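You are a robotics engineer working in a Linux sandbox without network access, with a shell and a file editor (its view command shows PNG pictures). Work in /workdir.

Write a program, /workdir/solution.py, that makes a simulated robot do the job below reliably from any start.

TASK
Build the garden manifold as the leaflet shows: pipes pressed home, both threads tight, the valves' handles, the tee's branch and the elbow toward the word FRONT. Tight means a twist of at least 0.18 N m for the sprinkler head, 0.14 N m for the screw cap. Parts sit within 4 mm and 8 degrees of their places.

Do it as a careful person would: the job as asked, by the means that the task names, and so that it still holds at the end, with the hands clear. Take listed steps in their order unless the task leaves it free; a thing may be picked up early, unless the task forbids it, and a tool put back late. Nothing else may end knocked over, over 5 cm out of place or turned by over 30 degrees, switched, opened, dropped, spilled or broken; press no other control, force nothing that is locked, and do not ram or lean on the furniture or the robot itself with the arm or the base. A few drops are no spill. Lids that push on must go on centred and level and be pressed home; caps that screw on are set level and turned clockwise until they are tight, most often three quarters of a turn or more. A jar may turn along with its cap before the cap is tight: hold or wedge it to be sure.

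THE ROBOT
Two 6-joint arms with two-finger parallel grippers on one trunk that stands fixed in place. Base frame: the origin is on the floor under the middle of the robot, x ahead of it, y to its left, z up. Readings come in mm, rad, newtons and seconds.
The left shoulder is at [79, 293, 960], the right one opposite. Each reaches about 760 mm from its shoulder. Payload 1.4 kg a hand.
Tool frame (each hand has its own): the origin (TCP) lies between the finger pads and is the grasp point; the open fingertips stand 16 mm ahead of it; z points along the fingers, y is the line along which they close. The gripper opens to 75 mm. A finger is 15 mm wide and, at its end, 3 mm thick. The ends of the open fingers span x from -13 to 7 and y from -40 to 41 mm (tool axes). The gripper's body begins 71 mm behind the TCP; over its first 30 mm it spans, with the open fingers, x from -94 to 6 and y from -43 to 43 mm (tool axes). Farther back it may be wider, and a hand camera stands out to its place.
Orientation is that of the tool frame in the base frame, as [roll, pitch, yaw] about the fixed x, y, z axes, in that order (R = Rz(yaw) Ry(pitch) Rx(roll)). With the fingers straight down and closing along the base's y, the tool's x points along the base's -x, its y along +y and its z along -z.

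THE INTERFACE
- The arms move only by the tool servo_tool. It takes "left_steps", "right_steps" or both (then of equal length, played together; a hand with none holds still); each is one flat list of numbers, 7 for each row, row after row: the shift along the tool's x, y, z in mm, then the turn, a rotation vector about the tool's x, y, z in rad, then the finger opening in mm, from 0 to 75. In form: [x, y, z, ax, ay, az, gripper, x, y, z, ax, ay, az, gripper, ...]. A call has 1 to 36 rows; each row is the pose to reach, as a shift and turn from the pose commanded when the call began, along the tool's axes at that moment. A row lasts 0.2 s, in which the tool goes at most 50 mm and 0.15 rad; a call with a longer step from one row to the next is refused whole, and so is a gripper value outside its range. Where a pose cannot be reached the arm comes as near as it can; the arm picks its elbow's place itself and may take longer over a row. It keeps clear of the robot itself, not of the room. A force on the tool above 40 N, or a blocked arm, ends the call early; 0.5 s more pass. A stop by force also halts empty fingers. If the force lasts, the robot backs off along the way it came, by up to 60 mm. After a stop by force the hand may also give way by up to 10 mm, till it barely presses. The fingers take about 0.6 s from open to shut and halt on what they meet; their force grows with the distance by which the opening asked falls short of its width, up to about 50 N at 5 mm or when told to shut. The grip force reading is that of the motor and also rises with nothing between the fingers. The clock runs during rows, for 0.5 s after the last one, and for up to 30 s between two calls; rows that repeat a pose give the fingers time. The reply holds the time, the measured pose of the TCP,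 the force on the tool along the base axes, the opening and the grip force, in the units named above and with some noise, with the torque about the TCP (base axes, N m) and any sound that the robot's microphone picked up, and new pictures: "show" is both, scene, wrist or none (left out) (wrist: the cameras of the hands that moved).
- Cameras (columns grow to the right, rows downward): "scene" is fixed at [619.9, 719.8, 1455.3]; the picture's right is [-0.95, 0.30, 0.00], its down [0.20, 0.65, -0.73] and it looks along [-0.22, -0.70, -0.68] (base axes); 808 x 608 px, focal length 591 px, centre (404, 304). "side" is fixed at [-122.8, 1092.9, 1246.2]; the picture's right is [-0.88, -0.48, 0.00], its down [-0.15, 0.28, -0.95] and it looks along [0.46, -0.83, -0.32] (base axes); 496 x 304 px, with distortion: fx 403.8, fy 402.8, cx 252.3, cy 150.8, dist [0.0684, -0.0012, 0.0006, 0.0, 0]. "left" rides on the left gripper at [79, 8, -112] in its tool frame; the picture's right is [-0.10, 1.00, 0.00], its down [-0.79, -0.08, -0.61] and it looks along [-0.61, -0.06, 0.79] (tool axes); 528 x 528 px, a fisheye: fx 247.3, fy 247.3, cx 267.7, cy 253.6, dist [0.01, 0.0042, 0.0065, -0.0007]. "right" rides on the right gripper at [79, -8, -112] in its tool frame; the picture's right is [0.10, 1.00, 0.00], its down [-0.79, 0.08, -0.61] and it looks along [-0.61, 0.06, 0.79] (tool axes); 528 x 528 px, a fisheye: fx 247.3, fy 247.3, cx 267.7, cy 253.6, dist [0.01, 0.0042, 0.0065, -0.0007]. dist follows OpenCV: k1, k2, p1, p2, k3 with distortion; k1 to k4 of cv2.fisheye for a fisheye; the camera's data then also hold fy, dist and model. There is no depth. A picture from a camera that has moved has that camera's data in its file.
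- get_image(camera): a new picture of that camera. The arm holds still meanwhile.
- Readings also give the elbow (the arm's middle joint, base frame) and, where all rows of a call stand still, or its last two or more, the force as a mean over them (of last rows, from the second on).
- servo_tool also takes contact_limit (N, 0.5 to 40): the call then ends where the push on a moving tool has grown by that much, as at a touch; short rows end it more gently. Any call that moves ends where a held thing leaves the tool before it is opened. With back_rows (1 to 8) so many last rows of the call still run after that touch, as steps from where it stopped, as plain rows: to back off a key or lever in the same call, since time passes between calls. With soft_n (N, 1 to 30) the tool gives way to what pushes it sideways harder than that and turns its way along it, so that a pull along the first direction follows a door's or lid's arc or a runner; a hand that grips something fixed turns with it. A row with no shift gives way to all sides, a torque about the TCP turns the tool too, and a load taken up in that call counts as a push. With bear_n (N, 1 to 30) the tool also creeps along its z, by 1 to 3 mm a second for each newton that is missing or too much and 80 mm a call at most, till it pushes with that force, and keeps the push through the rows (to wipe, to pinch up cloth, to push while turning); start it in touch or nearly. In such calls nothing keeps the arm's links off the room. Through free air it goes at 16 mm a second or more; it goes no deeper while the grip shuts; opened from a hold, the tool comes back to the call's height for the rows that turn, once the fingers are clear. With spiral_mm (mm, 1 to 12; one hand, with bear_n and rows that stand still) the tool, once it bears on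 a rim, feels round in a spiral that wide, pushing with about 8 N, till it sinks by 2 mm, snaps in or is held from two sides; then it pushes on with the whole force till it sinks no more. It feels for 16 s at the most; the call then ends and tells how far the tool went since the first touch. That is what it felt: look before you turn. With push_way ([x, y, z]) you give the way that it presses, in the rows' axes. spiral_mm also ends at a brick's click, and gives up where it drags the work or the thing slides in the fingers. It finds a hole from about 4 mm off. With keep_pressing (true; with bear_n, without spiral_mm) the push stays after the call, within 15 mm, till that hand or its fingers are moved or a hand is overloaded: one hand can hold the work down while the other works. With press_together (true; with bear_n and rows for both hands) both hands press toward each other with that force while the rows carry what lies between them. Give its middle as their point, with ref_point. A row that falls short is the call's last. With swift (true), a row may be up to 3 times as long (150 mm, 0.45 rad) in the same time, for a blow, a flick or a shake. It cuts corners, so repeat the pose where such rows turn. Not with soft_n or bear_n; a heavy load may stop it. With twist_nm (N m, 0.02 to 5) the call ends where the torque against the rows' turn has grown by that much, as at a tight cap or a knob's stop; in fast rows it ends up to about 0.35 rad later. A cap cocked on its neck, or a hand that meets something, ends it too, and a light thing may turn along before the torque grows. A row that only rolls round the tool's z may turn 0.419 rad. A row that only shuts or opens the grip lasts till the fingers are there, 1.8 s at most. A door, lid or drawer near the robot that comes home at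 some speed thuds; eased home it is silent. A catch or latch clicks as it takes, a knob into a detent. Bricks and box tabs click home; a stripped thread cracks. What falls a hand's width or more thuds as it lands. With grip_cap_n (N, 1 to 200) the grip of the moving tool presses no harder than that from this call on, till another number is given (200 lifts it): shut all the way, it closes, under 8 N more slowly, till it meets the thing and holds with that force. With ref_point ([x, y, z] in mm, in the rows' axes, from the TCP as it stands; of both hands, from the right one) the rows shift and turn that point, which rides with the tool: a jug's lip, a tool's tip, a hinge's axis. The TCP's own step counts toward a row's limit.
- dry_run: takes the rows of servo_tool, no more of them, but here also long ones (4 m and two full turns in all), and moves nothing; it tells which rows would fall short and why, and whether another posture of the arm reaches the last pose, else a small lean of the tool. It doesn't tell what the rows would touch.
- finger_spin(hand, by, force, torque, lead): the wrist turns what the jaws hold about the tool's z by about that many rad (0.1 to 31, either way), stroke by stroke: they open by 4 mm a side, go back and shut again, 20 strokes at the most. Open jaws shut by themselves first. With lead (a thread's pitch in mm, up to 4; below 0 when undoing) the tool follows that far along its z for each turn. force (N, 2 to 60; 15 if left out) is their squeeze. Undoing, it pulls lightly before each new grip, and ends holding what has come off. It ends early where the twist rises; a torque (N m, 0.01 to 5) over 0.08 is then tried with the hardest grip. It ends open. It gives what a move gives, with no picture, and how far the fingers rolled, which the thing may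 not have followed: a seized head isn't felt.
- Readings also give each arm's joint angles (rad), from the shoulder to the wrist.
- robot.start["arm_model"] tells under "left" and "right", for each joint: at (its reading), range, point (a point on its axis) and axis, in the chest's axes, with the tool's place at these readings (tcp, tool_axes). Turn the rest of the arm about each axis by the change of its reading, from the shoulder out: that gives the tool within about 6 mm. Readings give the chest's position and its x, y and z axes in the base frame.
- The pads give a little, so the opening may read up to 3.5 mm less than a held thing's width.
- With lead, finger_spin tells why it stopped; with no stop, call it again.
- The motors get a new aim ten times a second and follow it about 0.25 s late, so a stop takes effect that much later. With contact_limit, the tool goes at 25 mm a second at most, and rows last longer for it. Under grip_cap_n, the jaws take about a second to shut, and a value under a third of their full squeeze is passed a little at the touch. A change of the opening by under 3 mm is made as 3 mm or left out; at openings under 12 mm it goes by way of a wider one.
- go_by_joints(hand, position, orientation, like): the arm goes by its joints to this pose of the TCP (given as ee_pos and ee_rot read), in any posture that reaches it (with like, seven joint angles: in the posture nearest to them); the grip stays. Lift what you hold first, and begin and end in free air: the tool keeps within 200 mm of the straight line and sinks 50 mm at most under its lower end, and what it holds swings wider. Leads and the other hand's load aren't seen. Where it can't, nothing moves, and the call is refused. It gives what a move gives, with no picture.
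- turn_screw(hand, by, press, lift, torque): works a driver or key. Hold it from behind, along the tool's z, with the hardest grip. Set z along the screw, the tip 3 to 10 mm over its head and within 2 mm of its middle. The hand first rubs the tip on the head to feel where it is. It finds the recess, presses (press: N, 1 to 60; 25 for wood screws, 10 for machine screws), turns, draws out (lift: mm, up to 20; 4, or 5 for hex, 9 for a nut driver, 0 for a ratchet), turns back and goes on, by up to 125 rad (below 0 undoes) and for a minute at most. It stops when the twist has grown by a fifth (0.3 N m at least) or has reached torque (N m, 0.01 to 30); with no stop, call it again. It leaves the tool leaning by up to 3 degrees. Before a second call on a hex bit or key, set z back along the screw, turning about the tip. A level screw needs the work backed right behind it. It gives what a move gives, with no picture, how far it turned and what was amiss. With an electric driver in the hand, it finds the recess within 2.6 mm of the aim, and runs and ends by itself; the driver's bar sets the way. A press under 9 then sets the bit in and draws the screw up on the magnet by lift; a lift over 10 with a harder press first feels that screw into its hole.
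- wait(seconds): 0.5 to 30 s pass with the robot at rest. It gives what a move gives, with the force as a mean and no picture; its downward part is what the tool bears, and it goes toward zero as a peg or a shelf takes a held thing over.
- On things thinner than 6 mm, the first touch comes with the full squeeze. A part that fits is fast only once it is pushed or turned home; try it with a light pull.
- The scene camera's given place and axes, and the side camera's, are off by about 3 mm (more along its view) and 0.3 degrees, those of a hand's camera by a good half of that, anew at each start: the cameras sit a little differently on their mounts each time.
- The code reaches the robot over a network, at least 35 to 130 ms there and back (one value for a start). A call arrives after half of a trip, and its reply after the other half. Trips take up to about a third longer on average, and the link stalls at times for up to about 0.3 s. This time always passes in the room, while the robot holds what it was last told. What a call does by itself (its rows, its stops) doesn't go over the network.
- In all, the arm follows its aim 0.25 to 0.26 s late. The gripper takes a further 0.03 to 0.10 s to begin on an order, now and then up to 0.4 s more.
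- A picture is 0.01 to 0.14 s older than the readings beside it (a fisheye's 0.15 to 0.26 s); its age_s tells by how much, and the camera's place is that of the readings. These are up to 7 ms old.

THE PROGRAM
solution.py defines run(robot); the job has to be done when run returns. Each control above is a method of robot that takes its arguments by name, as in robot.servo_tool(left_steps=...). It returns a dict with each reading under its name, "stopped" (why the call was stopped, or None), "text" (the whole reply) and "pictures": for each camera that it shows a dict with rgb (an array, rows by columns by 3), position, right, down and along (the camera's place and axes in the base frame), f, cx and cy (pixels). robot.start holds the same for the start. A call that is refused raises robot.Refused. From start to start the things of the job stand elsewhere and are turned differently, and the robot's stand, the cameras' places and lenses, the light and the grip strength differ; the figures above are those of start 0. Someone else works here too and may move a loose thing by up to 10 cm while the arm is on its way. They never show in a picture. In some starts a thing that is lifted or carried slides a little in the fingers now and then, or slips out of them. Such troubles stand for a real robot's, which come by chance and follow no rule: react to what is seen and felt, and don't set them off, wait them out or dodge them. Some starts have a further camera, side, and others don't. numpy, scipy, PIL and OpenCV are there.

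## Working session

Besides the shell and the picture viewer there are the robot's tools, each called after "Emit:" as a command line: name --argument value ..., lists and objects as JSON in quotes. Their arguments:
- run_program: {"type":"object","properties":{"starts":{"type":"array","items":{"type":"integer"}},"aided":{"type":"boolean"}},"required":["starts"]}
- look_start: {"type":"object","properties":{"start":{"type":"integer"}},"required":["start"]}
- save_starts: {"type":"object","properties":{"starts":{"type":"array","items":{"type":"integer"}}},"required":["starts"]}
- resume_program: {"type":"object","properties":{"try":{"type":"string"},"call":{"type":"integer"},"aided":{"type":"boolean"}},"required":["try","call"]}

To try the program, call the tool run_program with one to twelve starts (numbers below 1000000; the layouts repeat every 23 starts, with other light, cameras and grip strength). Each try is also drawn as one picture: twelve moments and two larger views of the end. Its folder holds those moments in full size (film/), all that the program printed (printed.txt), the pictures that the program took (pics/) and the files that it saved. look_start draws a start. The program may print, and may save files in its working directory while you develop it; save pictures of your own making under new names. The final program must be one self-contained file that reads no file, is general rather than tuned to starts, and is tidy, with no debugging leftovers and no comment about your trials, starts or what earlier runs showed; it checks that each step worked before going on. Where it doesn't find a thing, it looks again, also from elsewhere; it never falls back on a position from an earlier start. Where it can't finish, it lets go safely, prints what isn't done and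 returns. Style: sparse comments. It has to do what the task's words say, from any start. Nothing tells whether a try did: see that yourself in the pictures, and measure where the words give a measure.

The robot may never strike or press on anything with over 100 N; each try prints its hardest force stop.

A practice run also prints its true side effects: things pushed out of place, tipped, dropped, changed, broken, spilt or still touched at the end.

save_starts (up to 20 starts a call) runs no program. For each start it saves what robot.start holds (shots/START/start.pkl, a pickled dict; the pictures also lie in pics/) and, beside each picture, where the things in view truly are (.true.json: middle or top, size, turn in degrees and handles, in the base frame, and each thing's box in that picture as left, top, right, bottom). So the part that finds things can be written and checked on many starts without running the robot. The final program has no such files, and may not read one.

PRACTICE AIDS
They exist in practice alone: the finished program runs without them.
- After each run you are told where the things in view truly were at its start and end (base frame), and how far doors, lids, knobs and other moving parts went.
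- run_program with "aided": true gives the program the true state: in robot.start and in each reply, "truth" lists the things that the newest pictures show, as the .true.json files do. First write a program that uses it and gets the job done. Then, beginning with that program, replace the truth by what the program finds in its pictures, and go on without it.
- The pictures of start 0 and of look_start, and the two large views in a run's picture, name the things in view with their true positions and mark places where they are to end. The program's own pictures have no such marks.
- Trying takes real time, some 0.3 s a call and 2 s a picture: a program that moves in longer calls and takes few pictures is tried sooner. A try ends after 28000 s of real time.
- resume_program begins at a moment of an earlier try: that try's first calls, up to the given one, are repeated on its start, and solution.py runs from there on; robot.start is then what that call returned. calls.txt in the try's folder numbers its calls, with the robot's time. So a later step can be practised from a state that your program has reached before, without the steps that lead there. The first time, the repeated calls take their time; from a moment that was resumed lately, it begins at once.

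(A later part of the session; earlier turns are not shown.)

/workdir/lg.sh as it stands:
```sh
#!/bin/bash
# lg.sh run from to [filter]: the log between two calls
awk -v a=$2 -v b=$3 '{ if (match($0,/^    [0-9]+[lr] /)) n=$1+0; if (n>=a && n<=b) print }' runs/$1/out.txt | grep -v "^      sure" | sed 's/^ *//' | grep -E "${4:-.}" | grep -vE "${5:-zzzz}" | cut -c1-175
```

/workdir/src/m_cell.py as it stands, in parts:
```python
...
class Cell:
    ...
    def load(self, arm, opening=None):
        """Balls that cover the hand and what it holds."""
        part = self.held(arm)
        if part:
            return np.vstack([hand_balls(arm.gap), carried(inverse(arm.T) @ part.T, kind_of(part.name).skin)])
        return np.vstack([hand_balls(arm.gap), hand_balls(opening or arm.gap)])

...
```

View /workdir/v/a.png

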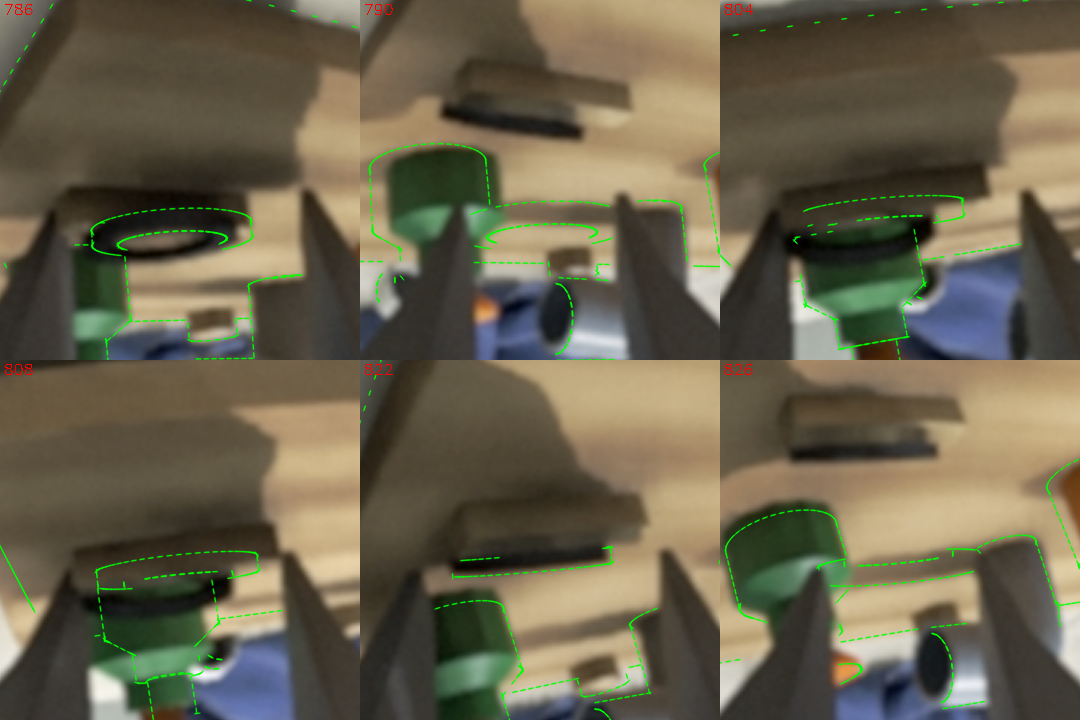

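```bash
cd /workdir && ./lg.sh 027_start46 50 116 "turn_part|TROUB|tighten<|let_go.* s[0-9]" | cut -c1-130 | sed 's/touch<//' | head -40; echo; ./lg.sh 027_start54 492 653 "turn_part|TROUB|let_go.* s[0-9]|tighten<screw" | cut -c1-140 | sed 's/touch<//' | awk 'NR<8 || NR%4==0 || NR>44'
```

```text
51r turn_part g30.9 F(-2 -1 4) Tz0.05 miss(-0.6 0.2 -6.1) lean0.5
53r let_go<leave g46.8 F(2 0 0) Tz0.01 miss(-0.2 0.1 -5.7) lean0.3 s56 T(2.1 1.1 -1.2) t0 y-129.0 |50 T(2.5 1.1 -0.1) t0 y-90.0
61r turn_part g30.9 F(-1 -0 0) Tz0.03 miss(0.1 -1.1 -6.3) lean1.2 STOP stopped in row 3 (right hand): the torque grew by the
62r turn_part g30.9 F(1 -1 5) Tz-0.02 miss(-1.4 0.3 -6.6) lean1.1
63r turn_part g30.9 F(2 -1 4) Tz0.07 miss(-1.6 -0.5 -6.8) lean1.0
64r turn_part g30.9 F(2 -1 5) Tz0.06 miss(-1.5 -1.0 -6.7) lean1.1
65r turn_part g30.9 F(-1 -0 5) Tz-0.01 miss(-1.6 -1.1 -6.8) lean0.9
66r turn_part g30.9 F(1 -0 3) Tz-0.01 miss(-1.8 -1.0 -6.6) lean1.0
67r turn_part g30.9 F(-2 -0 5) Tz-0.02 miss(-1.8 -1.1 -6.8) lean1.1
70r tighten<screw_tight g46.8 F(-2 0 1) Tz-0.01 miss(-0.0 -0.4 -6.3) lean0.7 s33 T(0.8 1.9 -0.2) t0 y-156.0 |49 T(1.5 1.4 0.2) t0 
76r turn_part g31.2 F(-2 1 -1) Tz-0.03 miss(0.1 -2.2 -5.0) lean0.8 STOP stopped in row 3 (right hand): the torque grew by th
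77r turn_part g30.9 F(2 -1 4) Tz0.03 miss(-1.0 -1.0 -5.2) lean0.7
78r turn_part g30.9 F(0 -1 2) Tz-0.04 miss(-1.2 -1.1 -5.5) lean0.8
79r turn_part g30.9 F(1 -2 4) Tz0.00 miss(-1.5 -1.7 -5.7) lean0.7
80r turn_part g30.9 F(0 -0 4) Tz0.07 miss(-1.5 -1.5 -6.1) lean0.8
81r turn_part g30.9 F(1 -0 4) Tz0.04 miss(-1.5 -1.5 -6.0) lean0.8
82r turn_part g30.9 F(-0 -1 5) Tz0.06 miss(-1.6 -1.6 -5.9) lean1.0
85r tighten<screw_tight g47.1 F(-2 1 0) Tz0.00 miss(-0.2 -0.7 -6.1) lean0.9 s28 T(-0.0 2.2 -0.4) t0 y179.0 |48 T(0.7 1.4 0.3) t0 y
90r turn_part g31.2 F(-4 0 -1) Tz-0.01 miss(-1.8 -1.8 -6.4) lean1.2 STOP stopped in row 5 (right hand): the torque grew by t
91r turn_part g31.2 F(-0 -1 4) Tz0.06 miss(-2.5 -1.7 -6.6) lean1.4
92r turn_part g31.2 F(0 -0 4) Tz0.06 miss(-2.7 -1.6 -6.6) lean1.2
93r turn_part g30.9 F(1 -2 3) Tz0.07 miss(-2.7 -1.5 -6.2) lean1.2
94r turn_part g30.9 F(-0 1 5) Tz0.02 miss(-2.4 -1.8 -6.4) lean1.1
95r turn_part g30.9 F(-3 -0 4) Tz-0.03 miss(-2.3 -1.8 -6.6) lean1.3
96r turn_part g30.9 F(-0 -1 4) Tz0.09 miss(-2.6 -1.7 -6.8) lean1.0
99r tighten<screw_tight g47.1 F(-0 -1 -0) Tz-0.02 miss(-0.3 -0.6 -6.4) lean1.1 s31 T(0.8 2.1 -0.0) t0 y149.0 |48 T(1.3 1.4 0.3) t0
105r turn_part g30.7 F(0 1 2) Tz0.00 miss(-2.1 -1.2 -6.6) lean1.3 STOP stopped in row 5 (right hand): the torque grew by the
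106r turn_part g30.7 F(-0 -1 4) Tz-0.01 miss(-2.1 -0.9 -7.2) lean1.3
107r turn_part g30.7 F(-0 -0 4) Tz0.05 miss(-1.9 -1.6 -7.1) lean1.3
108r turn_part g30.7 F(-0 -1 4) Tz0.04 miss(-2.3 -1.6 -7.5) lean1.3
109r turn_part g30.7 F(-1 -1 4) Tz0.04 miss(-1.7 -1.6 -7.3) lean1.6
110r turn_part g30.7 F(-0 -1 4) Tz0.02 miss(-2.3 -1.4 -7.3) lean1.2
111r turn_part g30.7 F(0 -2 4) Tz0.04 miss(-2.6 -1.3 -7.4) lean1.2
114r let_go<leave g46.8 F(2 0 0) Tz-0.01 miss(-0.2 -0.1 -6.4) lean0.9 s54 T(1.1 2.4 -0.4) t0 y113.0 |50 T(2.9 2.4 0.3) t0 y-90.0
!!TROUBLE tighten 114 the screw cap jams before it is down

498r turn_part g30.9 F(-2 -4 4) Tz0.04 miss(-0.2 0.0 -9.1) lean1.5
501r tighten<screw_tight g46.8 F(0 -1 -0) Tz-0.02 miss(0.6 -0.6 -6.4) lean1.2 s38 T(-3.2 -0.1 1.2) t0 y-91.0 |22 T(1.2 -0.6 0.5) t0 y-96.0
506r turn_part g30.6 F(-3 -3 4) Tz0.07 miss(-0.1 0.6 -8.9) lean1.0
509r tighten<screw_tight g46.8 F(-1 -1 1) Tz-0.02 miss(0.6 -0.7 -6.7) lean1.1 s36 T(-3.3 -0.2 1.5) t0 y-121.0 |20 T(1.5 -0.7 0.5) t0 y-96.0
515r turn_part g30.9 F(-2 -3 3) Tz0.02 miss(-0.6 0.3 -9.0) lean0.8
518r tighten<screw_tight g46.8 F(0 1 0) Tz0.02 miss(0.3 -0.5 -6.6) lean1.4 s38 T(-3.5 -0.2 1.8) t0 y-150.0 |23 T(1.4 -0.5 0.6) t0 y-96.0
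524r turn_part g30.9 F(-1 -4 3) Tz0.06 miss(-0.5 0.5 -9.1) lean0.8
527r tighten<screw_tight g46.8 F(-0 -0 -1) Tz-0.04 miss(0.7 -0.3 -6.5) lean1.3 s34 T(-3.7 -0.9 0.7) t0 y180.0 |26 T(1.3 -0.6 0.7) t0 y-96.0
545r tighten<screw_tight g46.8 F(1 1 0) Tz-0.03 miss(0.2 -0.5 -7.4) lean1.3 s42 T(-3.1 0.6 1.6) t0 y121.0 |34 T(1.6 0.1 0.8) t0 y-96.0
562r tighten<screw_tight g46.8 F(1 0 -0) Tz-0.04 miss(0.3 -0.6 -7.9) lean1.1 s37 T(-3.3 0.8 1.9) t0 y61.0 |20 T(1.4 0.1 0.9) t0 y-96.0
579r tighten<screw_tight g46.8 F(0 1 1) Tz0.01 miss(0.3 -0.6 -7.9) lean1.2 s39 T(-3.3 0.4 2.3) t0 y1.0 |18 T(1.9 0.1 1.0) t0 y-96.0
597r tighten<screw_tight g46.5 F(-0 -1 1) Tz-0.01 miss(0.1 -0.5 -8.2) lean1.4 s37 T(-3.5 0.7 1.6) t0 y-58.0 |22 T(1.8 0.3 1.1) t0 y-96.0
614r tighten<screw_tight g46.8 F(-1 0 -0) Tz-0.01 miss(0.1 -0.8 -8.7) lean1.3 s39 T(-3.4 1.0 2.2) t0 y-117.0 |26 T(1.8 0.3 1.2) t0 y-96.0
632r tighten<screw_tight g46.8 F(-1 -1 -0) Tz0.00 miss(0.3 0.2 -8.0) lean1.5 s42 T(-3.5 0.0 1.5) t0 y-178.0 |25 T(2.0 0.4 1.3) t0 y-96.0
648r turn_part g30.9 F(-0 -3 3) Tz0.59 miss(-2.6 1.4 -10.1) lean1.5
```

```bash
cd /workdir && cat > tr.py <<'EOF'
# tr.py run from to name[,name]: the truth of some things whenever it changes
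import pickle,sys,numpy as np
log=pickle.load(open('runs/%s/tape.pkl'%sys.argv[1],'rb')); a,b=int(sys.argv[2]),int(sys.argv[3]); last={}; tol=float(sys.argv[5]) if len(sys.argv)>5 else 1.5
for n in sorted(log):
    r=log[n][2]
    if a<=n<=b and isinstance(r,dict):
        out=[]
        for name in sys.argv[4].split(','):
            for i,t in enumerate([t for t in r.get('truth') or [] if name in t['name']][:1]):
                v=np.r_[t['centre'],t['tilt']/2,t['yaw']/2]
                if name not in last or np.abs(v-last[name]).max()>tol: last[name]=v; out.append('%s %s t%s y%s'%(name,' '.join('%g'%x for x in t['centre']),t['tilt'],t['yaw']))
        if out: print(n,'; '.join(out))
EOF
python tr.py 027_start54 440 500 washer,sprinkler | tail -12; python tr.py 027_start54 620 677 washer,sprinkler,header,adaptor; ./lg.sh 027_start54 640 669 . "pinch|>reach" | cut -c1-170
```

```text
474 sprinkler 521 284 934 t0 y-51.0
475 sprinkler 523 283 936 t0 y-51.0
476 sprinkler 524 284 928 t0 y-51.0
477 sprinkler 522 285 936 t0 y-51.0
478 sprinkler 521 283 934 t1 y-51.0
479 sprinkler 523 284 934 t0 y-50.0
480 sprinkler 523 284 928 t0 y-50.0
481 sprinkler 524 284 925 t1 y-50.0
482 washer 540 280 884 t95 y-104.0; sprinkler 524 283 925 t0 y-62.0
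487 washer 541 277 883 t98 y-107.0
488 washer 538 263 753 t74 y64.0
498 washer 538 261 753 t75 y69.0; sprinkler 524 283 925 t0 y-91.0
620 washer 538 260 753 t73 y68.0; sprinkler 524 283 923 t0 y-147.0; header 507 114 767 t0 y-96.0; adaptor 524 283 885 t0 y12.0
629 sprinkler 524 283 923 t0 y-178.0
638 sprinkler 524 283 922 t0 y152.0
641 washer 542 262 753 t73 y74.0; header 526 113 767 t0 y-90.0
642 header 531 113 767 t0 y-88.0; adaptor 526 283 885 t1 y12.0
645 sprinkler 526 283 923 t0 y153.0
647 sprinkler 526 284 922 t1 y134.0
650 sprinkler 526 284 922 t1 y130.0
640r let_go<leave g46.8 F(0 0 0) Tz-0.01 miss(-0.2 0.0 -9.5) lean1.3
641r tighten<screw_tight g46.5 F(-4 0 0) Tz-0.84 miss(-0.2 0.1 -9.1) lean1.0 s49 T(-3.0 0.9 3.0) t1 y152.0 |24 T(20.0 0.6 1.3) t0 y-90.0
642r close_in<tighten g46.5 F(-3 -1 -0) Tz-0.56 miss(-0.1 0.2 -8.9) lean1.0 s48 T(-3.1 1.1 2.8) t1 y152.0 |22 T(25.1 0.9 1.3) t0 y-88.0
643r close_in<tighten g46.5 F(-4 0 -2) Tz-0.61 miss(-0.1 0.3 -8.8) lean1.0 s49 T(-3.1 1.1 2.7) t1 y152.0 |24 T(25.0 1.1 1.3) t0 y-88.0
644r close_in<tighten g46.5 F(-0 4 -3) Tz-0.40 miss(-0.0 0.4 -8.6) lean1.2 s46 T(-3.2 1.1 2.5) t1 y152.0 |23 T(24.9 1.3 1.3) t0 y-88.0
647r touch<turn_part g30.9 F(-1 -1 2) Tz0.05 miss(1.2 -0.1 -7.8) lean1.2 STOP stopped in row 7 (right hand): the torque grew by the amount asked; the commanded pose is no
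648r touch<turn_part g30.9 F(-0 -3 3) Tz0.59 miss(-2.6 1.4 -10.1) lean1.5
649r touch<tighten g30.9 F(2 2 1) Tz0.12 miss(-3.2 2.4 -8.1) lean1.1
>leave #649 t=1378 
650r let_go<leave g47.1 F(1 1 0) Tz-0.01 miss(-0.2 0.0 -8.1) lean1.3
651r let_go<leave g47.1 F(1 2 -1) Tz0.01 miss(-0.2 0.0 -8.7) lean1.4 s60 T(-1.7 1.7 1.8) t1 y130.0 |38 T(22.7 1.8 1.3) t0 y-88.0
652l let_go<screw_tight g42.6 F(0 0 1) Tz-0.01 miss(-0.2 0.0 -8.7) lean1.4
653l let_go<screw_tight g42.6 F(-1 -1 1) Tz0.01 miss(-0.1 0.1 -8.2) lean1.3 s48 T(-2.3 1.0 1.3) t0 y130.0 |33 T(21.7 1.2 1.2) t0 y-88.0
>install #653 t=1385 == stub pipe
>grab #653 t=1385 stub pipe L at(355 461 730) axis(0.0 0.0 1.0) tilt21 reach337 grip(0 0 50) cost0.1 play16
654r travel<park g47.1 F(1 0 1) Tz0.00
655l travel<reach_for g37.5 F(1 -0 1) Tz-0.01 s52 T(-0.3 -1.3 -1.1) t0 y-89.0
656l reach_for<grab g37.5 F(0 -2 0) Tz-0.01 s54 T(-0.4 -1.4 -1.4) t0 y-89.0
657l close_in<reach_for g37.5 F(-2 -0 1) Tz-0.01 s57 T(-0.4 -1.4 -1.5) t0 y-89.0
658l close_in<reach_for g37.5 F(-1 -1 0) Tz-0.02 s49 T(-0.4 -1.4 -1.5) t0 y-89.0
661l take<advance g20.7 F(0 -0 -2) Tz0.02
662l watch<take g20.7 F(-0 0 -0) Tz-0.02 hand(8.4 0.1 17.1) s43 T(-1.1 -1.7 -1.9) t0 y-90.0
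>enter #662 t=1410 
663l travel<enter g20.7 F(-2 1 -0) Tz0.02 miss(-2.3 -0.2 22.0) lean1.1
664l watch<review g20.7 F(-2 1 -2) Tz0.00 miss(-3.5 -1.0 22.5) lean1.2 hand(8.4 -0.1 16.3) s47 T(-1.6 -0.4 -0.1) t1 y-138.0 |7 T(17.7 -0.0 0.8) t0 y-88.0
!!TROUBLE enter 664 the header is not where it was
>recover #664 t=1417 
>find_header #664 t=1417 
665l travel<park g20.7 F(1 0 -1) Tz0.05
666l travel<find_header g20.7 F(0 -1 1) Tz-0.01 hand(8.3 -0.1 16.4) s30 T(-1.1 -1.2 -1.7) t31 y-108.0
667l travel<park g20.7 F(-0 -0 -1) Tz0.01
668r travel<find_header g75.0 F(-1 -1 -0) Tz0.01 s0 T(-2.9 -2.3 -2.8) t12 y-117.0
>inspect #668 t=1440 
669l travel<look_at g20.7 F(0 0 1) Tz0.01 hand(8.0 -0.2 16.7) s39 T(-1.5 -1.3 -1.1) t44 y-153.0
!!TROUBLE inspect 669 no clear way for the left arm
Stopped: no clear way for the left arm.
>withdraw #669 t=1447 
>set_down #669 t=1447 stub pipe L at(381 140 720) axis(0.0 0.0 1.0) tilt22 reach359 grip(1 0 50) cost0.1 play16
```

```bash
cd /workdir && wc -l src/*.py && cat go.sh mk.sh
```

```text
    82 src/a_geometry.py
   146 src/b_shapes.py
    83 src/bb_parts.py
    65 src/c_camera.py
    78 src/cc_colour.py
    76 src/d_outline.py
    54 src/e_kinematics.py
    72 src/f_match.py
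    96 src/g_world.py
   205 src/h_arm.py
    61 src/i_clear.py
    98 src/j_grips.py
   259 src/k_find.py
    52 src/l_paths.py
   188 src/m_cell.py
   156 src/n_routes.py
    49 src/o_joints.py
   120 src/p_hands.py
   199 src/q_fit.py
   156 src/r_job.py
  2295 total
#!/bin/bash
# go.sh [run call] [extra.py..]: traced solution.py, resumed if run and call are given
if [[ "$1" =~ ^[0-9] ]]; then echo "RESUME=('/workdir/runs/$1',$2)" > v/resume.py; shift 2; else echo "RESUME=()" > v/resume.py; fi
./mk.sh harness.py v/resume.py "$@" trace.py
#!/bin/bash
# mk.sh experiment.py : solution.py = src + experiment
cat src/*.py > solution.py; for f in "$@"; do echo >> solution.py; echo >> solution.py; cat $f >> solution.py; done
python -c "import ast;ast.parse(open('solution.py').read())"
```

```bash
cd /workdir && cat src/q_fit.py
```

```text
# ---------------------------------------------------------------- putting a part in its place and making it fast

NUDGE = spread((1.2, 1.2, 0.05), (0.15, 0.15, 0.3))
ASIDE = np.stack(np.meshgrid(*[np.arange(-4, 4.1, 0.25)] * 2), -1)
GUIDED = spread((0.6, 0.6, 99), (1, 1, 999))
TIGHT, ASKEW = 0.3, 3.5 * DEG


class Fitter(Hands):

    def review(self, arm, goal):
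        """Looks at the part and at the header, both of which a touch may have shifted."""
        self.world.doubt(self.header, NUDGE)
        if goal.part:
            self.world.doubt(goal.part, self.in_hand(arm, goal.part, SLIDE))
            self.world.measure(goal.part, goal.on_axis(goal.part), self.world.sensitivity(goal.parent), GUIDED)
            arm.look()
        else:
            self.watch(arm)
            if self.sureness(arm, goal.parent) < SURE and self.sureness(arm, self.header) < SURE:
                self.mislay(self.header)
                raise Trouble('the header is not where it was')

    def enter(self, goal, part, side, k):
        """Taps the part onto its mouth, each time where the mouth is then likeliest to be, till it goes in."""
        arm = self.arms[side]

        def aim(height, aside=(0, 0)):
            return shifted(goal.seat() @ SPINS[k], [*aside, goal.depth + height]) @ inverse(part.T) @ arm.T

        self.travel(arm, aim(24))
        creep, belief = np.zeros(2), (1 + dot(ASIDE, ASIDE) / 1.5) ** -2
        for _ in range(8):
            self.review(arm, goal)
            self.move(arm, aim(8), pace=6, look=True)
            for _ in range(3):
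                aside = ASIDE.reshape(-1, 2)[cv2.GaussianBlur(belief, (0, 0), 2.5).argmax()]
                for _ in range(3):
                    self.move(arm, shifted(arm.T, 4 * UP), aim(12, aside - creep), aim(3.5, aside - creep), pace=4)
                    over = goal.miss(part)[:2]
                    creep += 0.6 * np.clip(over - aside, -2, 2)
                    if norm(over - aside) < 0.7:
                        break
                arm.touch(shifted(arm.T, -(goal.miss(part)[2] + 4.5) * UP))
                *landed, height = goal.miss(part)
                if height < -3 and norm(landed) < 4.5:
                    goal.part, goal.snapped, arm.sounds = part, False, ''
                    return
                belief *= 1 - 0.75 * np.exp(-dot(ASIDE - over, ASIDE - over) / 0.8)
            self.move(arm, shifted(arm.T, 6 * UP), aim(18), pace=6)
        raise Trouble('the %s does not go into its place' % part.name)

    def leave(self, goal, height=None, back=BACK):
        """Lets go of the part, which stays on the manifold with its foot at this height."""
        part = goal.part
        arm = part.holder
        self.world.put(part, goal.on_axis(part, height), spread((0.3, 0.3, 0.7), (0.5, 0.5, 5)), goal.parent)
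        self.world.doubt(self.header, NUDGE)
        self.let_go(arm, arm.gap + PLAY, back)
        if back and self.sureness(arm, part) < SURE / 2:
            raise Trouble('the %s is not seen in its place' % part.name)

    def sink(self, goal):
        """Lets the part slide down as far as it goes with little force."""
        part, arm = goal.part, goal.part.holder
        for force in (0, 4, 8):
            arm.touch(goal.on_axis(part, -goal.depth) @ inverse(part.T) @ arm.T, force=force)
            if goal.miss(part)[2] < 3 - goal.depth:
                break
        self.review(arm, goal)
        if goal.miss(part)[2] > -8:
            self.move(arm, shifted(arm.T, 25 * UP), pace=6)
            goal.part = None
            raise Trouble('the %s sticks on its way in' % part.name)

    def turn_part(self, goal, angle, force=0.0, **options):
        part, arm = goal.part, goal.part.holder
        angles = np.linspace(0, angle, int(abs(angle) / 0.08) + 2)[1:]
        return arm.touch(*goal.on_axis(part) @ turn(2, angles) @ inverse(part.T) @ arm.T, force=force, pace=20, **options)

    def regrip(self, goal, angle):
        """Takes the part anew, in the best way to turn it by the angle and then press it."""
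        part = goal.part
        if isinstance(part.holder, Arm):
            self.leave(goal, -goal.depth)
        grips, poses = Grips(part), part.T @ kind_of(part.name).alike[:HOLDS[part.name][0]]
        stations = [Station(self, grips, poses @ turn(2, turned), 0, work) for turned, work in ((0, 0), (angle, 2))]
        cost, choice = cheapest(stations)
        if np.isinf(cost):
            raise Trouble('no way to take hold of the ' + part.name)
        self.grab(part, stations[0], *choice)
        part.holder.sounds = ''

    def face_front(self, goal):
        part = goal.part
        for _ in range(6):
            if abs(goal.askew(part)) < 2 * DEG:
                return
            if abs(goal.askew(part)) > 8 * DEG:
                self.regrip(goal, -goal.askew(part))
            self.turn_part(goal, -goal.askew(part))
            self.review(part.holder, goal)
        if abs(goal.askew(part)) > 5 * DEG:
            raise Trouble('the %s does not turn to the front' % part.name)

    def press(self, goal):
        """Presses harder and harder till the part is home."""
        arm = goal.part.holder
        q, forces = arm.q, list(range(12, 41, 4))
        while True:
            goal.snapped |= 'snap' in arm.sounds
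            if goal.home() or not forces or arm.stopped:
                return goal.home()
            arm.pulse(q, forces.pop(0))

    def press_home(self, goal):
        part = goal.part
        for _ in range(4):
            if not isinstance(part.holder, Arm):
                if goal.home() and abs(goal.askew(part)) < ASKEW:
                    return
                self.regrip(goal, -goal.askew(part))
            self.sink(goal)
            self.face_front(goal)
            self.press(goal)
            self.leave(goal, -goal.depth if goal.home() else None)
        raise Trouble('the %s does not stay in its place' % goal.name)

    def screw_tight(self, goal):
        part, below = goal.part, goal.parent
        if isinstance(part.holder, Arm):
            part.holder.touch(shifted(part.holder.T, -2 * UP), force=3)
            self.turn_part(goal, -0.2, 3)
            self.leave(goal)
        turns = Station(self, Grips(part), goal.seat() @ NOTCHES, 0, 0.3, tilts=(0, 100))
        if below is self.header:
            return self.tighten(goal, turns, *widest_sweep(turns.checked()))
        # the adaptor would turn along on its pipe, so the other hand holds it
        holds = Station(self, Grips(below), below.T @ kind_of(below.name).alike, 0, tilts=(90, 115))
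        worth, sweep, hold = steadied_sweep(turns, holds)
        if np.isinf(worth):
            raise Trouble('no way to hold the %s and turn the %s' % (below.name, part.name))
        arm, width = self.arms[hold[0]], holds.grips.widths[hold[2]]
        self.reach_for(arm, below, inverse(below.T) @ holds.tools[hold[1:]], width + holds.play[hold])
        self.pinch(arm, below, width)
        self.parked.add(arm)
        try:
            self.tighten(goal, turns, worth, sweep)
        finally:
            self.parked.discard(arm)
            self.let_go(arm, width + holds.play[hold])

    def tighten(self, goal, station, worth, sweep):
        """Turns the part clockwise, stroke by stroke, till the twist has risen well over that of a free thread."""
        if np.isinf(worth):
            raise Trouble('no way to turn the ' + goal.name)
        part, (side, k, g, steps) = goal.part, sweep
        arm, grip, width = self.arms[side], station.grips.tools[g], station.grips.widths[g]
        free, stalls = [], 0

        def turned():
            return (k * NOTCH - goal.spin(part) + 1) % (2 * np.pi) - 1

        def rewind():
            self.world.put(part, goal.on_axis(part) @ turn(2, turned()), spread(1, (1, 1, 0.1)), goal.parent)

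        rewind()
        self.reach_for(arm, part, grip, width + PLAY)
        for _ in range(int(10 * np.pi / (steps * NOTCH))):
            self.grasp(arm, part, grip, width)
            tight = False
            if self.turn_part(goal, turned() - steps * NOTCH, 3, twist_nm=0.2):
                free, stalls = free + [arm.torque[2]], 0
            else:
                stalls += 1
                for _ in range(6):
                    if not tight and turned() < steps * NOTCH:
                        self.turn_part(goal, -0.09, 3)
                        tight = arm.torque[2] > np.median(free or [0.12]) + TIGHT
            tight = tight or stalls > 3
            arm.touch(arm.T)
            self.leave(goal, back=BACK * tight)
            if tight and goal.miss(part)[2] < 3 - goal.depth:
                return
            if tight:
                raise Trouble('the %s jams before it is down' % part.name)
            way = part.T @ turn(2, np.linspace(0, turned(), steps + 1)) @ grip
            rewind()
            self.move(arm, *way[1:], look=True)
            self.close_in(arm, lambda: part.T @ grip, 1.5)
        raise Trouble('the %s does not get tight' % part.name)

    def drop_washer(self, goal):
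        arm = goal.part.holder
        if isinstance(arm, Arm):
            arm.touch(shifted(arm.T, -4 * UP))
            self.leave(goal, -goal.depth)
```

```bash
cd /workdir && cat src/p_hands.py src/r_job.py
```

```text
# ---------------------------------------------------------------- taking, carrying and setting down

SURE, SQUASH = 0.1, 1.5
SLIDE = spread((0.7, 0.3, 0.7), (0.7, 2, 0.7))


class Hands(Cell):
    """Moves one part at a time, watching it with the camera of the hand that has it."""

    def sureness(self, arm, body):
        total, length = evidence(body, [arm.view], [other for other in self.world.bodies if other is not body])
        return total / (length + 40)

    def move(self, arm, *poses, **options):
        if not arm.go(*poses, **options):
            raise Trouble('the %s arm was stopped' % arm.hand)

    def close_in(self, arm, aim, tolerance):
        """Goes to a pose that is worked out anew after each look."""
        for _ in range(3):
            if norm(offset(arm.T, aim())[:3]) > tolerance:
                self.move(arm, aim(), pace=12, look=True)

    def in_hand(self, arm, part, covariance):
        """A covariance about the TCP as one of the held part."""
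        A = about(-apply(inverse(arm.T), part.T[:3, 3]))
        return A @ covariance @ A.T

    def reach_for(self, arm, part, grip, opening):
        """Brings the open fingers round the part."""
        self.travel(arm, part.T @ grip @ pose([0, 0, -BACK]), opening, look=True)
        if self.sureness(arm, part) < SURE:
            if not part.holder:
                self.mislay(part)
            raise Trouble('the %s is not where it was' % part.name)
        self.move(arm, part.T @ grip @ pose([0, 0, -12]), pace=12, look=True)
        self.close_in(arm, lambda: part.T @ grip, 1.2)

    def pinch(self, arm, part, width):
        soft = part.name == 'washer'
        arm.hold(width - SQUASH if soft else 0, rows=1)
        arm.hold()
        if not soft and not -4.5 < arm.gap - width < 2.5:
            self.let_go(arm, width + PLAY)
            raise Trouble('the fingers missed the ' + part.name)
        arm.width = arm.gap

    def grasp(self, arm, part, grip, width):
        """Shuts the fingers on the part, which centres it between them."""
        miss = offset(inverse(arm.T) @ part.T @ grip, np.eye(4))
        self.pinch(arm, part, width)
        part.T = arm.T @ nudged(np.eye(4), miss * [1, 0, 1, 0, 1, 0]) @ inverse(grip)
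        self.world.put(part, part.T, self.in_hand(arm, part, spread((1, 0.7, 1), (1.5, 2, 1.5))), arm)

    def grab(self, part, station, side, k, g):
        arm, grip, width = self.arms[side], station.grips.tools[g], station.grips.widths[g]
        self.world.put(part, station.poses[k], about_middle(part, spread((2, 2, 0.8), (2, 2, 3))), part.holder)
        self.reach_for(arm, part, grip, width + station.play[side, k, g])
        self.grasp(arm, part, grip, width)

    def take(self, part, station, side, k, g):
        self.grab(part, station, side, k, g)
        self.move(part.holder, shifted(part.holder.T, LIFT * UP), pace=10)
        self.watch(part.holder)

    def mislay(self, part):
        self.last_seen[part] = part.centre
        self.world.forget(part)

    def watch(self, arm):
        """Makes sure how the part sits between the fingers, where it may have slid."""
        part = self.held(arm)
        self.world.doubt(part, self.in_hand(arm, part, SLIDE))
        expected = inverse(arm.T) @ part.T
        arm.look()
        if arm.gap > arm.width - 6 and self.sureness(arm, part) < 2.5 * SURE:
            self.regain(arm, part, expected)
        if arm.gap <= arm.width - 6 or self.sureness(arm, part) < SURE / 2:
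            self.mislay(part)
            raise Trouble('the %s has slipped from the fingers' % part.name)

    def regain(self, arm, part, expected):
        """Looks for the part in all the ways in which it could be between the fingers."""
        angles = np.radians(np.arange(-90, 91, 6))
        poses = arm.T @ turn(1, angles) @ expected
        shifts = np.array([(x, 0, z) for x in range(-24, 25, 2) for z in range(-24, 25, 2)]) @ arm.T[:3, :3].T
        scores = templates_of(part.name).scores(Clues(arm.view, []), poses, np.array([shifts] * len(poses)))
        others, pads = [body for body in self.world.bodies if body is not part], carried(arm.T, finger_balls(arm.gap) - [0, 0, 4, 0])
        best, bar = None, 1.5 * max(self.sureness(arm, part), SURE)
        for k in np.argsort(-scores.max(1))[:8]:
            body = Body(part.name, part.shape, shifted(poses[k], shifts[scores[k].argmax()]))
            refine(body, [arm.view], others, spread(1.5, 3))
            total, length = evidence(body, [arm.view], others)
            score = total / (length + 40) - 0.1 * abs(angles[k])
            if score > bar and abs(clearance(pads, [body])) < 2.5 and all(overlap(body, other) < 0.05 for other in others):
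                best, bar = body, score
        if best:
            self.world.put(part, best.T, self.in_hand(arm, best, 2 * SLIDE), arm)
            self.world.observe(arm, arm.view)

    def let_go(self, arm, opening, back=BACK):
        """Opens the fingers and draws them back."""
        arm.hold(min(opening, OPEN), rows=1)
        if back:
            arm.go(arm.T @ pose([0, 0, -back]), pace=12, look=True)

    def set_down(self, part, station, side, k, g):
        arm = self.arms[side]

        def aim(height):
            return shifted(station.poses[k], height * UP) @ inverse(part.T) @ arm.T

        self.travel(arm, aim(LIFT))
        self.watch(arm)
        self.move(arm, aim(6), pace=12, look=True)
        arm.touch(aim(-3))
        self.world.put(part, station.poses[k], about_middle(part, spread((2, 2, 0.5), (2, 2, 4))))
        self.let_go(arm, arm.gap + station.play[side, k, g])


# ---------------------------------------------------------------- the job

class Job(Fitter):

    def __init__(self, robot):
        super().__init__(robot)
        self.goals, tops = [], {}
        for name, outlet in LEAFLET:
            self.goals.append(Goal(self.header, name, outlet, tops.get(outlet)))
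            if name != 'washer':
                tops[outlet] = self.goals[-1]

    def advance(self, goal):
        """Takes a part that suits the goal one step nearer to it."""
        parts = [part for part in self.parts if isinstance(part.holder, Arm)]
        parts = parts or [part for part in self.loose() if part.name == goal.name]
        if not parts:
            return self.seek(goal.name)
        (_, route), part = min(((plan(self, part, goal), part) for part in parts), key=lambda option: option[0][0])
        if not route:
            raise Trouble('no way to bring the %s to its place' % goal.name)
        station, (side, k, grip) = route[0]
        if not part.holder:
            self.take(part, station, side, k, grip)
        elif station.work:
            self.enter(goal, part, side, k)
        else:
            self.set_down(part, station, side, k, grip)

    def seek(self, name):
        """Looks for a missing part where it was last seen, and then all over the table."""
        parts = [part for part in self.parts if part.name == name and part not in self.world.bodies]
        areas = [around(self.last_seen[part], 135) for part in parts if part in self.last_seen]
        (x0, y0), (x1, y1) = self.table
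        areas += [np.array([[x0, y], [x1, y + (y1 - y0) / 3]]) for y in np.linspace(y0, y1, 4)[:3]]
        for area in areas:
            if len(self.search(parts, area)) < len(parts):
                return
        raise Trouble('the %s was not found' % name)

    def recover(self, goal):
        """After a mishap, frees the hands from the manifold and makes sure where things are."""
        touched = goal.part is not None
        for arm in self.arms:
            part = self.held(arm)
            touched |= part is not None and norm(goal.miss(part)) < 150
            if part and arm.gap < arm.width - 6:
                self.mislay(part)
            elif part and part is goal.part:
                with suppress(Trouble):
                    self.leave(goal)
            elif part and norm(goal.miss(part)) < 20:
                arm.go(shifted(arm.T, 25 * UP), pace=6)
            if not self.held(arm) and arm.opening < 35:
                arm.hold(45, rows=1)
        if touched or self.header not in self.world.bodies:
            self.find_header()
            self.inspect(goal.outlet)

    def inspect(self, outlet):
        """Looks from two sides at what stands on an outlet; the goals that are not met are open again."""
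        goals = [goal for goal in self.goals if goal.outlet == outlet and goal.part in self.world.bodies
                 and isinstance(goal.part.holder, Body)]
        if not goals:
            return
        self.world.doubt(self.header, NUDGE)
        views = self.look_at([(goals[-1].part.T[:3, 3] - 15 * UP, swing, 0.6, 170) for swing in (-0.5, 0.5)])
        seen = False
        for goal in goals[::-1]:
            if not seen or HOLDS[goal.name][0] == 1:
                seen = self.find_fitted(goal, views) or seen
            if not seen:
                self.mislay(goal.part)
            goal.done = goal.done and seen and abs(goal.askew(goal.part)) < ASKEW + DEG

    def find_fitted(self, goal, views):
        """Finds how a fitted part is turned; returns whether the pictures show it."""
        part, riders = goal.part, [(body, body.T) for body in self.parts if body.holder is goal.part]
        others = [body for body in self.world.bodies if body is not part]
        spins = np.radians(np.arange(0, 360, 8 if HOLDS[part.name][0] == 1 else 360))
        body = max((Body(part.name, part.shape, part.T @ turn(2, spin)) for spin in spins),
                   key=lambda body: evidence(body, views, others)[0])
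        refine(body, views, others, spread((0.7, 0.7, 1.5), (0.7, 0.7, 6)))
        total, length = evidence(body, views, others)
        if total > SURE / 2 * (length + 40):
            self.world.put(part, goal.on_axis(body), spread(0.4, (0.5, 0.5, 2)), goal.parent)
            for rider, T in riders:
                self.world.put(rider, T, spread(0.4, (0.5, 0.5, 2)), part)
            return True
        return False

    def install(self, goal):
        for _ in range(30):
            try:
                if goal.parent not in self.world.bodies:
                    return
                if goal.part not in self.world.bodies:
                    goal.part = None
                    self.advance(goal)
                    continue
                {'screw cap': self.screw_tight, 'sprinkler head': self.screw_tight,
                 'washer': self.drop_washer}.get(goal.name, self.press_home)(goal)
                goal.done = True
                return
            except Trouble:
                self.recover(goal)
                goal.troubles += 1
                if goal.troubles > 7:
                    raise
        raise Trouble('the %s does not get to its place' % goal.name)

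    def survey(self):
        self.find_boards()
        self.search_boards()
        self.find_header()

    def open_goals(self):
        return [goal for goal in self.goals if not goal.done]

    def build(self):
        for _ in range(4):
            while self.open_goals():
                self.install(self.open_goals()[0])
            for outlet in range(len(OUTLETS)):
                self.inspect(outlet)
            if not self.open_goals():
                return
        raise Trouble('the parts do not stay in their places')

    def withdraw(self):
        """Sets down what a hand still has, and takes both hands away."""
        for side, arm in enumerate(self.arms):
            part = self.held(arm)
            if part:
                for station in sorted(resting_stations(self, Grips(part)), key=lambda station: station.best[side, -1]):
                    choice = station.choose(side, -1)
                    station.check(*choice)
                    if np.isfinite(station.cost[choice]):
                        self.set_down(part, station, *choice)
                        break
        for arm in self.arms:
            self.park(arm)


def run(robot):
    job = Job(robot)
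    for steps in ((job.survey, job.build), (job.withdraw,)):
        try:
            for step in steps:
                step()
        except (Trouble, robot.Refused) as trouble:
            print('Stopped: %s.' % trouble)
    if job.open_goals():
        print('Not done: %s.' % ', '.join(goal.name for goal in job.open_goals()))
```

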